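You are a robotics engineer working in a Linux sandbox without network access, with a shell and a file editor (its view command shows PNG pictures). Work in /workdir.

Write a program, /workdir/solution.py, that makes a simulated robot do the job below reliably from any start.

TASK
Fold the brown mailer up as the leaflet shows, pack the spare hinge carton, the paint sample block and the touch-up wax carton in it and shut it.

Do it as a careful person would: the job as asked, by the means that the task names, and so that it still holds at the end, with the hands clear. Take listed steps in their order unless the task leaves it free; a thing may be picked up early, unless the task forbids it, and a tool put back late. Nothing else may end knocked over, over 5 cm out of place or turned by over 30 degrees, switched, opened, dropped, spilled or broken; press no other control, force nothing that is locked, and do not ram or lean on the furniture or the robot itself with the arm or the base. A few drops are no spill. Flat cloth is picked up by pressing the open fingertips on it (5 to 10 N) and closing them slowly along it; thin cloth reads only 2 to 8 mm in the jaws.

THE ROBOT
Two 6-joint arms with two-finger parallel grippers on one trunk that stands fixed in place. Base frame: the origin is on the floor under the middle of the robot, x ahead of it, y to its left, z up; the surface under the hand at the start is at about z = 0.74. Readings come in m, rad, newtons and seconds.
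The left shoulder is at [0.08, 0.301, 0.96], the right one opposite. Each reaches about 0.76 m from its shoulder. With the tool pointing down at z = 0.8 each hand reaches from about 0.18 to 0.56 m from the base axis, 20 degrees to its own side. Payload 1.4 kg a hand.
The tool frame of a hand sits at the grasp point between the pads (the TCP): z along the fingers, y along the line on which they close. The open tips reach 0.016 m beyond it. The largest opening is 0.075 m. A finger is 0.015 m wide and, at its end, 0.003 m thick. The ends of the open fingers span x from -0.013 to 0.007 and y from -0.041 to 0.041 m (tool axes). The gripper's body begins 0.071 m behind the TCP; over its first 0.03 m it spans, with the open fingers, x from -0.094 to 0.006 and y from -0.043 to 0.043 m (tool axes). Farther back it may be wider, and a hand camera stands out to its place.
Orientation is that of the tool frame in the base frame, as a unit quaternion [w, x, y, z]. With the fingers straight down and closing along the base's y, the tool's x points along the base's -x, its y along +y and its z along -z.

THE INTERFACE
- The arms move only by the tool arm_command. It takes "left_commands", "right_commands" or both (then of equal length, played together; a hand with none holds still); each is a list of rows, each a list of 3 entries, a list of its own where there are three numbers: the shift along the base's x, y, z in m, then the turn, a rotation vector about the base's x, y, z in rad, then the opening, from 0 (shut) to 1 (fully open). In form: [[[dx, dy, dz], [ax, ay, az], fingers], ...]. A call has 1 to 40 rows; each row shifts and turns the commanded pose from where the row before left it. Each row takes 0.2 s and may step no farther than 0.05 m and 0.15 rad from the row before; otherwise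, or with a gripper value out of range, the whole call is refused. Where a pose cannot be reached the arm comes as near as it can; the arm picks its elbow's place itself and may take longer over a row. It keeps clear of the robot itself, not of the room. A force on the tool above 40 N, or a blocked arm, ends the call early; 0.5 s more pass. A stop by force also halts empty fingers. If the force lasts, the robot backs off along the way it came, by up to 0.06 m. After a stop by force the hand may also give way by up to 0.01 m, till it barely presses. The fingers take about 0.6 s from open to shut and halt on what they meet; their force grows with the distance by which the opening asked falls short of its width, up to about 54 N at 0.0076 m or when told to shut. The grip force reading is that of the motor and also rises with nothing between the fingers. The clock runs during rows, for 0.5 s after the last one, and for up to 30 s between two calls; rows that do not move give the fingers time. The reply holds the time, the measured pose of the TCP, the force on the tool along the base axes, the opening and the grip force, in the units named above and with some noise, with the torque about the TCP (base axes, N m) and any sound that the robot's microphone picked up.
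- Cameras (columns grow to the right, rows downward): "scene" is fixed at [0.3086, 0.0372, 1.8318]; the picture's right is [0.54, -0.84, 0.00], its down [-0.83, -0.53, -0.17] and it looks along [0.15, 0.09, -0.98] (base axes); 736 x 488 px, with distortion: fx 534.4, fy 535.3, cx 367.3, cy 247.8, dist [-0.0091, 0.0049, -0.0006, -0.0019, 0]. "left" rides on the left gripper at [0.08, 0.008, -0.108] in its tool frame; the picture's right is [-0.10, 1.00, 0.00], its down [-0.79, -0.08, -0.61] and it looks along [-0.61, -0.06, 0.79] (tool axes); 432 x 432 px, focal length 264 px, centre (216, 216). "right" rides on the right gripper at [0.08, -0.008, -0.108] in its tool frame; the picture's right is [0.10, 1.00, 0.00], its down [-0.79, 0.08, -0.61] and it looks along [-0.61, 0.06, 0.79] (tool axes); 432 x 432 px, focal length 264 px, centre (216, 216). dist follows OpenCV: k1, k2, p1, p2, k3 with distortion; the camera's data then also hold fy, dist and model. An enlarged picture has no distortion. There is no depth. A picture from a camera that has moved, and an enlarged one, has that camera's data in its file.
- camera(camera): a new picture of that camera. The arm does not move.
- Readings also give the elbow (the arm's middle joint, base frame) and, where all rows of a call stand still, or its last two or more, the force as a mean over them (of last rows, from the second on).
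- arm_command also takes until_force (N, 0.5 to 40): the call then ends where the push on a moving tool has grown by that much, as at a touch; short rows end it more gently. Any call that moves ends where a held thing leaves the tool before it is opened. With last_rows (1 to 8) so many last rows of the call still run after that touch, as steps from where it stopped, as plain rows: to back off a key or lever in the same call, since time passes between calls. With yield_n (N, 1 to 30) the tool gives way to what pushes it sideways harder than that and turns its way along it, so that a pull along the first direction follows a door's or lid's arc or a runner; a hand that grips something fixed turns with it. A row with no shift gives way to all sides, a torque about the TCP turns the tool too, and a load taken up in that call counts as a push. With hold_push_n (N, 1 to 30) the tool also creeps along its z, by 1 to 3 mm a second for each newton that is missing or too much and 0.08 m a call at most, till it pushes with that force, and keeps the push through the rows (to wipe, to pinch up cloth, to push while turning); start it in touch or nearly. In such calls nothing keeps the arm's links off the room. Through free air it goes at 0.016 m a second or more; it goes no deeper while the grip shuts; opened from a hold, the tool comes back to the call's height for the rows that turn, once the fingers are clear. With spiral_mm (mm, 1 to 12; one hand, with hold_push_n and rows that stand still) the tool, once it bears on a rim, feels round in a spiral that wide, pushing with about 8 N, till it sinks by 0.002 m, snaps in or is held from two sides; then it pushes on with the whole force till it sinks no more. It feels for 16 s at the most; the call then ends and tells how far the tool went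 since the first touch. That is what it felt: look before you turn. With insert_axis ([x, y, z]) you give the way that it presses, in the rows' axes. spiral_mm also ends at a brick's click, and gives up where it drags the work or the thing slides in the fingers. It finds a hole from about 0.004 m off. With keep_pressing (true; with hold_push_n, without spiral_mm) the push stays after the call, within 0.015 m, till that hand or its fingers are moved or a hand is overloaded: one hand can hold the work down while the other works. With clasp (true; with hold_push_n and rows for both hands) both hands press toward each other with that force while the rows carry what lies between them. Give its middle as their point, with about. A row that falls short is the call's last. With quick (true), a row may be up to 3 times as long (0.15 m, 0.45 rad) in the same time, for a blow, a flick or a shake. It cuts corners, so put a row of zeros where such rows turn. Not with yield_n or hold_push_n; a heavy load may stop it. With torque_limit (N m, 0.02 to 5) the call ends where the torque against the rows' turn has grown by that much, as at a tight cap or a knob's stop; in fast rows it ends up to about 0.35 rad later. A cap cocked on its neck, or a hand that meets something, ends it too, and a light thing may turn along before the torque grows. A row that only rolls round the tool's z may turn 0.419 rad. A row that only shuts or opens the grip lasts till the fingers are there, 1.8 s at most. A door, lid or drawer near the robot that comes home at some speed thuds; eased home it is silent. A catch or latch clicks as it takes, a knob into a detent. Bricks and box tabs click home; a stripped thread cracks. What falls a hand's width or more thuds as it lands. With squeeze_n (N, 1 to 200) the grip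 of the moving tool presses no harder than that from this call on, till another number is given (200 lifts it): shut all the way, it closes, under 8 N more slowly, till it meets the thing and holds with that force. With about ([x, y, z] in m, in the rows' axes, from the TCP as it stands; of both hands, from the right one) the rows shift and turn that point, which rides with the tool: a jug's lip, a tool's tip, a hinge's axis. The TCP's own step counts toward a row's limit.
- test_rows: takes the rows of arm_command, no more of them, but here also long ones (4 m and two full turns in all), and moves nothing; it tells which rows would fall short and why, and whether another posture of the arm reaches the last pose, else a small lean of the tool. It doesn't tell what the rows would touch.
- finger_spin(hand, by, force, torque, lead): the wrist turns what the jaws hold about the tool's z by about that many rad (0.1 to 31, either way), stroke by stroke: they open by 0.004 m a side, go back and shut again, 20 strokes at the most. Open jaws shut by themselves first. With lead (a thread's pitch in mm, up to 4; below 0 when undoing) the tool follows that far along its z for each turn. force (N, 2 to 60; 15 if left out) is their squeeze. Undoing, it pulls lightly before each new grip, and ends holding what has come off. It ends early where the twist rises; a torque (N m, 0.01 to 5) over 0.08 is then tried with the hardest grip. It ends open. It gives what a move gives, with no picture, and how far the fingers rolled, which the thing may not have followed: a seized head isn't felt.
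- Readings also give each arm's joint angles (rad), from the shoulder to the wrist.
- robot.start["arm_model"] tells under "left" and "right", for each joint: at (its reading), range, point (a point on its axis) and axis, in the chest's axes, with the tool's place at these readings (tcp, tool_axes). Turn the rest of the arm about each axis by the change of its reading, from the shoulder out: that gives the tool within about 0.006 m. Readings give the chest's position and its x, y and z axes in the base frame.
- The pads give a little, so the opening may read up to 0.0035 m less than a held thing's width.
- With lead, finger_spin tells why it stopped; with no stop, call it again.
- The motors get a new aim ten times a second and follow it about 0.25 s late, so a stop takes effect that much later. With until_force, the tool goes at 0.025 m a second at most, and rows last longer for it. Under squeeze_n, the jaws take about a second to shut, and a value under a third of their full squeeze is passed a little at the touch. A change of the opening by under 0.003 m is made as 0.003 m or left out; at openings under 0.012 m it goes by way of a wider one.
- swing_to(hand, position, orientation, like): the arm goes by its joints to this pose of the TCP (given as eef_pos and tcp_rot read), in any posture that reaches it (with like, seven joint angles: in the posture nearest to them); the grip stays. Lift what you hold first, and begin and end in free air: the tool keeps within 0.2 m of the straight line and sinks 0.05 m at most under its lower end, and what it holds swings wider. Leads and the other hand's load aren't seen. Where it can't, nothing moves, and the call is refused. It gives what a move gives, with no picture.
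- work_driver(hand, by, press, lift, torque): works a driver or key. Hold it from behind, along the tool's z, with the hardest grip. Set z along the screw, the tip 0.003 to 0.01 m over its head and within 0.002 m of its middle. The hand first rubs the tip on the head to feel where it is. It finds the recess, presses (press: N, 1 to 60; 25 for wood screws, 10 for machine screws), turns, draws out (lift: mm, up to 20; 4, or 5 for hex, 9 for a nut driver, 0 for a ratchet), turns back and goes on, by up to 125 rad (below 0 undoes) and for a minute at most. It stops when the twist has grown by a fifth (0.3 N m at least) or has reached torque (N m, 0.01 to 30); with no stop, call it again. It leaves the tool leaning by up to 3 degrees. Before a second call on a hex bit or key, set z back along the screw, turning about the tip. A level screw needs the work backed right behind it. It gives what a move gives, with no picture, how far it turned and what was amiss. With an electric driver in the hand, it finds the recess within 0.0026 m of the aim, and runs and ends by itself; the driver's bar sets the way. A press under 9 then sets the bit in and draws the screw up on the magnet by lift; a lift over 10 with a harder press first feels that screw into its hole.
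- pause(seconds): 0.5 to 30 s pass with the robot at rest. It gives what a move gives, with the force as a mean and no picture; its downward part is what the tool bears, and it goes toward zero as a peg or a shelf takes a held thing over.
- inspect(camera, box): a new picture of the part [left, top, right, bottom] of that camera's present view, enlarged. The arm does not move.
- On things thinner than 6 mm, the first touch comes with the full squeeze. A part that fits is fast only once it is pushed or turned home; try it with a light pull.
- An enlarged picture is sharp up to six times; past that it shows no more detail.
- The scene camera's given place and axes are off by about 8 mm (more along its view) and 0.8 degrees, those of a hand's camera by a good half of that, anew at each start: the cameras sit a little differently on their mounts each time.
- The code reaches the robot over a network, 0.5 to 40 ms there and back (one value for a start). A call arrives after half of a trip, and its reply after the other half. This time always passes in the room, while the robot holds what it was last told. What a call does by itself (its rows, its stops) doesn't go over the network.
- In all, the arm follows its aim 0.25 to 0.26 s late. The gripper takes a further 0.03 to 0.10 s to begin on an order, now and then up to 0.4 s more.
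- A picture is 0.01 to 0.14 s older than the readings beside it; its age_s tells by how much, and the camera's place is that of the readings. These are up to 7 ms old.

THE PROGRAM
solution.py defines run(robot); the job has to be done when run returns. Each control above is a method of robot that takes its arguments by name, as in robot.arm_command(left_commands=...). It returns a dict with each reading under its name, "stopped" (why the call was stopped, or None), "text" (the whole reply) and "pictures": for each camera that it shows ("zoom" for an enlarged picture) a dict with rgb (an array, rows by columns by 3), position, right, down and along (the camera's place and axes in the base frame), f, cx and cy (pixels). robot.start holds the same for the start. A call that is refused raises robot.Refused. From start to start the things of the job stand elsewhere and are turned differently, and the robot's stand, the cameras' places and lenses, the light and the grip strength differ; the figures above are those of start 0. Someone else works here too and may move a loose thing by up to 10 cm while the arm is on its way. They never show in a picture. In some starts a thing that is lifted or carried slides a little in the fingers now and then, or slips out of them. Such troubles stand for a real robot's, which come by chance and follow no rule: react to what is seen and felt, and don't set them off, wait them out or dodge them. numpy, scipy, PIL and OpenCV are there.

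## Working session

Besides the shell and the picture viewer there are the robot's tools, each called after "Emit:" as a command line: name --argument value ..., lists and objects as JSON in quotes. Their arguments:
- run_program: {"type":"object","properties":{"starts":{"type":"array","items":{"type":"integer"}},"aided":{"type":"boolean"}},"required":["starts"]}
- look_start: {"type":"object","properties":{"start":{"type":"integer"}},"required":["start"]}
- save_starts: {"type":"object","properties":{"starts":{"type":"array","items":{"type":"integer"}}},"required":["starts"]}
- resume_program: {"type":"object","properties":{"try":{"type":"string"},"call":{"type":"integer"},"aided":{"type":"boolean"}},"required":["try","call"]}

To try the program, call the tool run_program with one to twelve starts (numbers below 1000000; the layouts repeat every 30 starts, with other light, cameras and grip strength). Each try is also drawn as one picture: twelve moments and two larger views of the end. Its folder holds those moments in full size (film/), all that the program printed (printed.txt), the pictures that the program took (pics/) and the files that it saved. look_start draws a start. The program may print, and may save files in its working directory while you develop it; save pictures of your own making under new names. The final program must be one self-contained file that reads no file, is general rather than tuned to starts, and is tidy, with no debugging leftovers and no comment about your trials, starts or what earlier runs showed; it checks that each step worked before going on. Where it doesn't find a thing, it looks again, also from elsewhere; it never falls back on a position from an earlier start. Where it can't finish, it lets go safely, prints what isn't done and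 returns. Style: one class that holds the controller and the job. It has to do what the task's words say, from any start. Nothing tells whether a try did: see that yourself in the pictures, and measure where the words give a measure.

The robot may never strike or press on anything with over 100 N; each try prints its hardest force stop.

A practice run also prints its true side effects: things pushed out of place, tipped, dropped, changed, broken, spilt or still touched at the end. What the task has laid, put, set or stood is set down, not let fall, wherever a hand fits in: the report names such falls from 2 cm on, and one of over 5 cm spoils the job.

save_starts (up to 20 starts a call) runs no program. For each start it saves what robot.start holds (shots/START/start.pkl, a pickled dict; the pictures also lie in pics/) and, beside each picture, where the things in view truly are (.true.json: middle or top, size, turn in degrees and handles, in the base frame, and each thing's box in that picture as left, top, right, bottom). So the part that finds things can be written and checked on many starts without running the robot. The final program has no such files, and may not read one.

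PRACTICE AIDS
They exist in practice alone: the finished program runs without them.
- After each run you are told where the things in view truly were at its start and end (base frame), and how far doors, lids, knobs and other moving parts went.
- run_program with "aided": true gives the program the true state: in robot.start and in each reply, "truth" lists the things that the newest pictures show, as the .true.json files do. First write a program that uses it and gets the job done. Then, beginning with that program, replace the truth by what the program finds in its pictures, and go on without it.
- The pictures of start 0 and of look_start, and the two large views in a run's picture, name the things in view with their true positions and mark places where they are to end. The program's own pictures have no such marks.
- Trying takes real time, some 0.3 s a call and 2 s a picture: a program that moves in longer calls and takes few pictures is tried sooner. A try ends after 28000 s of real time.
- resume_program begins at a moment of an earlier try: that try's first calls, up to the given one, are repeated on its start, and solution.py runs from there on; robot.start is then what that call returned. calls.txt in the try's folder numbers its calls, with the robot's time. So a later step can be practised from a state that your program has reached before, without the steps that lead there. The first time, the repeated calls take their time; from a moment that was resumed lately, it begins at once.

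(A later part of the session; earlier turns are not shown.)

```bash
cd /workdir; ls; ls dev; tail -30 runs/097_start16/calls.txt
```

```text
dev
pics
runs
shots
solution.py
start0
dry.py
e1.py
e2.py
e3.py
e4.py
e5.py
e6.py
e7.py
e8.py
e9.py
f1.py
f2.py
g1.py
g2.py
g3.py
g4.py
g5.py
g6.py
g7.py
g8.py
geo.py
h1.py
h10.py
h11.py
h12.py
h13.py
h14.py
h15.py
h2.py
h3.py
h4.py
h5.py
h6.py
h7.py
h8.py
h9.py
i1.py
i2.py
j1.py
j2.py
j3.py
j4.py
j5.py
k1.py
k2.py
k3.py
k4.py
k5.py
k6.py
k7.py
lib.py
mk.sh
mont.py
opt.py
plot.py
prims.py
util.py
328 641.0 s arm_command
329 644.1 s arm_command
330 647.3 s arm_command
331 650.6 s arm_command
332 653.6 s arm_command
333 654.5 s arm_command
334 658.9 s arm_command
335 662.5 s arm_command
336 664.4 s arm_command
337 664.5 s camera
338 665.6 s arm_command
339 666.5 s arm_command
340 667.5 s arm_command
341 668.4 s arm_command
342 669.4 s arm_command
343 670.4 s arm_command
344 671.5 s arm_command
345 672.4 s arm_command
346 673.4 s arm_command
347 674.6 s arm_command
348 675.9 s arm_command
349 677.8 s arm_command
350 679.5 s arm_command
351 681.5 s arm_command
352 684.3 s arm_command
353 688.0 s arm_command
354 692.2 s arm_command
355 692.2 s camera
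356 692.3 s camera
357 692.3 s inspect
```

```bash
cd /workdir; cat dev/lib.py
```

```text
import numpy as np, cv2, json, pickle, math
from scipy.spatial.transform import Rotation as Rot
np.set_printoptions(precision=4,suppress=True,linewidth=200)
def rv(v): return Rot.from_rotvec(v).as_matrix()
def lg(R): return Rot.from_matrix(R).as_rotvec()
def qm(q): return Rot.from_quat([q[1],q[2],q[3],q[0]]).as_matrix()
def unit(v):
    v=np.asarray(v,float); return v/np.linalg.norm(v)
def frame(z,x=None,y=None):
    z=unit(z)
    if x is not None:
        x=unit(np.asarray(x,float)-z*(z@np.asarray(x,float))); y=np.cross(z,x)
    else:
        y=unit(np.asarray(y,float)-z*(z@np.asarray(y,float))); x=np.cross(y,z)
    return np.stack([x,y,z],1)
DOWN=frame([0,0,-1],x=[-1,0,0])
D=np.radians
class Halt(Exception): pass
class Arm:
    def __init__(s,m,chest=(0,0,0.96)):
        s.idx=[0,1,3,4,5,6]
        s.at=np.array(m['at'])[s.idx]; s.rng=np.array(m['range'])[s.idx]
        s.pt=np.array(m['point'])[s.idx]+chest; s.ax=np.array([unit(a) for a in np.array(m['axis'])[s.idx]])
        s.tcp=np.array(m['tcp'])+chest; s.R=Rot.from_matrix(np.array(m['tool_axes']).T).as_matrix()
    def fk(s,q):
        R=np.eye(3); t=np.zeros(3); P=[];A=[]
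        for i in range(6):
            p=R@s.pt[i]+t; a=R@s.ax[i]; P.append(p);A.append(a)
            Q=cv2.Rodrigues(a*(q[i]-s.at[i]))[0]; R=Q@R; t=Q@(t-p)+p
        return R@s.tcp+t,R@s.R,np.array(P),np.array(A)
    def ik(s,p,R,q=None,n=60):
        q=np.array(s.at if q is None else q,float)
        for _ in range(n):
            p0,R0,P,A=s.fk(q); e=np.r_[p-p0,0.2*cv2.Rodrigues(R@R0.T)[0].ravel()]
            if np.linalg.norm(e)<1e-4: break
            J=np.r_[np.cross(A,p0-P).T,0.2*A.T]
            d=np.linalg.solve(J.T@J+1e-4*np.eye(6),J.T@e); d*=min(1,0.4/np.abs(d).max())
            q=np.clip(q+d,s.rng[:,0],s.rng[:,1])
        return q,np.linalg.norm(e)
class Bot:
    def __init__(s,robot):
        s.robot=robot; s.r=robot.start; s.T={}; s.take(robot.start)
        s.cmd={h:s.pose(h) for h in('left','right')}
        s.g={h:min(1,s.r[h+'_gripper_width']/0.075) for h in('left','right')}
    def take(s,r):
        if 'left_eef_pos' in r: s.r=r
        s.seen=set()
        for t in r.get('truth') or []: s.T[t['name'].replace('brown mailer ','')]=t; s.seen.add(t['name'].replace('brown mailer ',''))
        return r
    def pose(s,h): return np.array(s.r[h+'_eef_pos']),qm(s.r[h+'_tcp_rot'])
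    def force(s,h): return np.array(s.r.get(h+'_mean force',s.r[h+'_wrist_force']))
    def angles(s):
        ab=lambda n:''.join(w[0] for w in n.split()).upper()
        m=s.T.get('brown mailer',{})
        return ' '.join(f"{ab(n)}={t['now']:.{0 if t['now']>9 else 1}f}" for n,t in sorted(s.T.items()) if 'now' in t and n in s.seen and abs(t['now'])>0.25)+" @%d,%d,%d/%d"%(*(1000*np.array(m['centre'])).round(),m['yaw'])+(f" t{m['tilt']}" if m['tilt'] else '')
    def go(s,left=None,right=None,v=0.03,w=0.12,hold=0,log=None,**kw):
        """each path: list of (pos,R,grip), None keeps"""
        paths={h:p if isinstance(p,list) else [p] for h,p in(('left',left),('right',right)) if p is not None}
        n=max(len(p) for p in paths.values()); rows={h:[] for h in paths}
        for i in range(n):
            seg={}
            for h,p in paths.items():
                a,b,g=p[i] if i<len(p) else (None,None,None)
                p0,R0=s.cmd[h]; a=p0 if a is None else np.array(a,float); b=R0 if b is None else b
                seg[h]=(a-p0,lg(b@R0.T),s.g[h] if g is None else g); s.cmd[h]=(a,b); s.g[h]=seg[h][2]
            k=max(1,max(math.ceil(max(np.linalg.norm(d)/v,np.linalg.norm(r)/w)-1e-6) for d,r,g in seg.values()))
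            for h,(d,r,g) in seg.items(): rows[h]+=[[(np.round(d*(j+1)/k,4)-np.round(d*j/k,4)).tolist(),(np.round(r*(j+1)/k,4)-np.round(r*j/k,4)).tolist(),float(g)] for j in range(k)]
        for h in rows: rows[h]+=[[[0,0,0],[0,0,0],float(s.g[h])]]*hold
        N=len(next(iter(rows.values())))
        i=0; fix={}
        while i<N:
            part={h:[list(y) for y in x[i:i+40]] for h,x in rows.items()}
            m=3 if fix else 0
            for h,(d,a) in fix.items(): part[h]=([[np.round(d/3,4).tolist(),np.round(a/3,4).tolist(),part[h][0][2]]]*3+part[h])[:40]
            k=len(next(iter(part.values())))-m; fix={}
            r=s.take(s.robot.arm_command(**{h+'_commands':x for h,x in part.items()},**kw))
            odd={k:x for k,x in r.items() if isinstance(x,str) and k not in('text','stopped')}
            if r['stopped'] and 'held thing' in r['stopped']:
                j=max(i,i-m+int(r['stopped'].split('row ')[1].split()[0])); print('(held-stop at',j,'of',N,')'); j=min(j,N-1)
                for h in rows:
                    p,R=s.cmd[h]
                    for d,a,g in rows[h][:j-1:-1] if j else rows[h][::-1]: p=p-d; R=rv(-np.array(a))@R
                    fix[h]=(p-s.pose(h)[0],lg(R@s.pose(h)[1].T))
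                i=j; continue
            if odd: print('NOTE',odd)
            if r['stopped'] or any('reach' in k for k in odd):
                print('STOP',r['stopped'])
                if 'until_force' not in kw: raise Halt()
                for h in rows: s.cmd[h]=s.pose(h)
                break
            i+=k
        if log is not None:
            print(log,'t=%.1f'%r['time'],*[f"{h[0]}: p{s.pose(h)[0]} e{np.round(1000*(s.pose(h)[0]-s.cmd[h][0]),1)} a{np.round(np.degrees(lg(s.pose(h)[1]@s.cmd[h][1].T)),1)} F{s.force(h)} w{r[h+'_gripper_width']}" for h in rows],s.angles() if s.T else '')
        return r
    def cam(s,c):
        return s.take(s.robot.camera(camera=c))['pictures'][c]
    def zoom(s,X,half=0.15,c='scene',pic=None):
        p=pic or s.__dict__.get('scene') or s.cam('scene')
        if c=='scene': s.scene=p
        d=np.array(X)-p['position']; z=d@p['along']; u=p['cx']+p['f']*(d@p['right'])/z; v=p['cy']+p['f']*(d@p['down'])/z; k=p['f']*half/z
        H,W=p['rgb'].shape[:2]
        return s.take(s.robot.inspect(camera=c,box=[int(max(0,u-k)),int(max(0,v-k)),int(min(W,u+k)),int(min(H,v+k))]))['pictures']['zoom']
KP=np.array([80,80,80,10,10,10.]); DB=np.array([0.006,0.02,0.016,0.013,0.011,0.010])
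Z=np.array([0,0,1.]); TIP=0.016
def model(robot):
    if 'arm_model' in robot.start: return robot.start['arm_model']
    return pickle.load(open('/workdir/shots/0/start.pkl','rb'))['arm_model']
class W:
    """way point of the finger tips"""
    def __init__(s,p=None,R=None,g=None,F=(0,0,0),n=None): s.p,s.R,s.g,s.F,s.n=p,R,g,np.array(F,float),n
class Rob(Bot):
    def __init__(s,robot):
        super().__init__(robot); s.A={h:Arm(model(robot)[h]) for h in('left','right')}
        s.q={h:s.joints(h) for h in s.A}; s.fr={h:np.zeros(6) for h in s.A}
        s.goal={h:W(s.tip(h),s.pose(h)[1],s.g[h]) for h in s.A}; s.off={h:np.zeros(3) for h in s.A}
        s.snaps={}; s.mem={}
    def restore(s,run):
        import glob
        ss=pickle.load(open(glob.glob('/workdir/runs/%03d_*/snaps.pkl'%run)[0],'rb'))
        t=s.robot.start['time']; key=max(k for k in ss if k<=t+0.02); print('resume at',t,key)
        s.snaps={k:v for k,v in ss.items() if k<=key}; T=s.T
        s.__dict__.update(ss[key]); s.T.update(T)
        s.goal={h:W(*w) for h,w in s.goal.items()}
    def snap(s):
        import copy
        return copy.deepcopy({'q':s.q,'fr':s.fr,'cmd':s.cmd,'g':s.g,'off':s.off,'T':s.T,'mem':s.mem,'goal':{h:(w.p,w.R,w.g,w.F) for h,w in s.goal.items()}})
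    def joints(s,h): return np.array(s.r[h+'_joint angles'])[s.A[h].idx]
    def tip(s,h): p,R=s.pose(h); return p+TIP*R[:,2]
    def play(s,left=None,right=None,v=0.025,w=0.1,hold=0,log=None,**kw):
        paths={h:p if isinstance(p,list) else [p] for h,p in(('left',left),('right',right)) if p is not None}
        pts={h:[] for h in paths}
        for i in range(max(len(p) for p in paths.values())):
            seg={}; k=1
            for h,p in paths.items():
                a=s.goal[h]; b=p[i] if i<len(p) else a
                b=W(a.p if b.p is None else np.array(b.p,float),a.R if b.R is None else b.R,a.g if b.g is None else b.g,b.F,b.n if i<len(p) else None)
                seg[h]=(a,b,lg(b.R@a.R.T)); s.goal[h]=b
                k=max(k,b.n or math.ceil(max(np.linalg.norm(b.p-a.p)/v,np.linalg.norm(seg[h][2])/w)-1e-6))
            for h,(a,b,r) in seg.items():
                for t in np.arange(1,k+1)/k: pts[h].append((a.p+t*(b.p-a.p),rv(t*r)@a.R,b.g,a.F+t*(b.F-a.F)))
        cm={}; qs={h:[] for h in pts}
        for h in pts:
            A=s.A[h]; cm[h]=[]; worst=0; tight=(9,0)
            for p,R,g,F in pts[h]:
                p=p+s.off[h]
                q,e=A.ik(p-TIP*R[:,2],R,s.q[h])
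                if e>worst: worst=e; bad=(q,p,R[:,2])
                s.fr[h]=np.clip(s.fr[h]+(q-s.q[h])/0.002,-1,1); s.q[h]=q; qs[h].append((q,g))
                _,_,P,Ax=A.fk(q); pf=p+s.mem.get('at',{}).get(h,0)*R[:,2]; c=p+R@[0.088,0,-0.136]
                if max(c[0]-0.195,c[2]-0.9)<0 or p[0]<0.23: tight=min(tight,(-1,round(c[0],3)))
                qc=q+DB*s.fr[h]+(np.cross(Ax,pf-P)@F)/KP
                mg=np.minimum(qc-A.rng[:,0],A.rng[:,1]-qc); tight=min(tight,(round(mg.min(),2),int(mg.argmin())))
                qc=np.clip(qc,A.rng[:,0]+0.003,A.rng[:,1]-0.003)
                cm[h].append(A.fk(qc)[:2]+(g,))
            if tight[0]<0.06: print('IKtight',log,h,*tight)
            if worst>0.003: print('IK',log,h,round(worst,3),*bad); raise Halt()
        if hasattr(s,'check'): s.check(s,qs,log)
        r=s.go(**cm,v=0.049,w=0.149,hold=hold,**kw)
        s.snaps[r['time']]=s.snap(); pickle.dump(s.snaps,open('snaps.pkl','wb'))
        if log is not None: log='%s[%.1f]'%(log,r['time'])
        if log is not None:
            print(log,*[f"{h[0]}: e{np.round(1000*(s.tip(h)-s.goal[h].p-s.off[h])).astype(int)} F{s.force(h).round().astype(int)}"+(f" w{r[h+'_gripper_width']*1000:.1f}" if s.g[h]<0.3 and r[h+'_gripper_width']>0.001 else '') for h in pts],s.angles() if s.T else '')
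        return r

def run(robot):
    try: main(robot)
    except Halt: print('halted')

def boxframe(b):
    m=b.T['brown mailer']; a=D(m['yaw']); U=np.array([np.cos(a),np.sin(a),0]); V=np.array([-np.sin(a),np.cos(a),0]); C=np.array(m['centre'][:2]+[0.74])
    return U,V,(lambda u,v,z: C+u*U+v*V+z*Z)
def lean(d,a,x):
    return frame(-Z*np.cos(D(a))-unit(d)*np.sin(D(a)),x=x)
def shift_item(b,h,name,to):
    t=b.T[name]; a=D(t['yaw']); x=np.array([np.cos(a),np.sin(a),0]); base=np.array([0.06,0.3 if h=='left' else -0.3,0])
    c=np.array(t['centre'][:2]+[0.745])
    if x@(base-c)<0: x=-x
    R=frame(-Z,x=x); to=np.array([*to,0.745])
    b.play(**{h:[W(c+0.05*Z,R,1)]}); b.play(**{h:[W(c),W(g=0,n=6)]},v=0.01,squeeze_n=8,log='grip')
    b.play(**{h:[W(c+0.012*Z),W(to+0.012*Z),W(to),W(g=1,n=4),W(to+0.08*Z)]},v=0.015,log='put')

def expect(b,skip='',**ang):
    b.mem['skip']=skip; b.mem.setdefault('ang',{}).update(ang)
```

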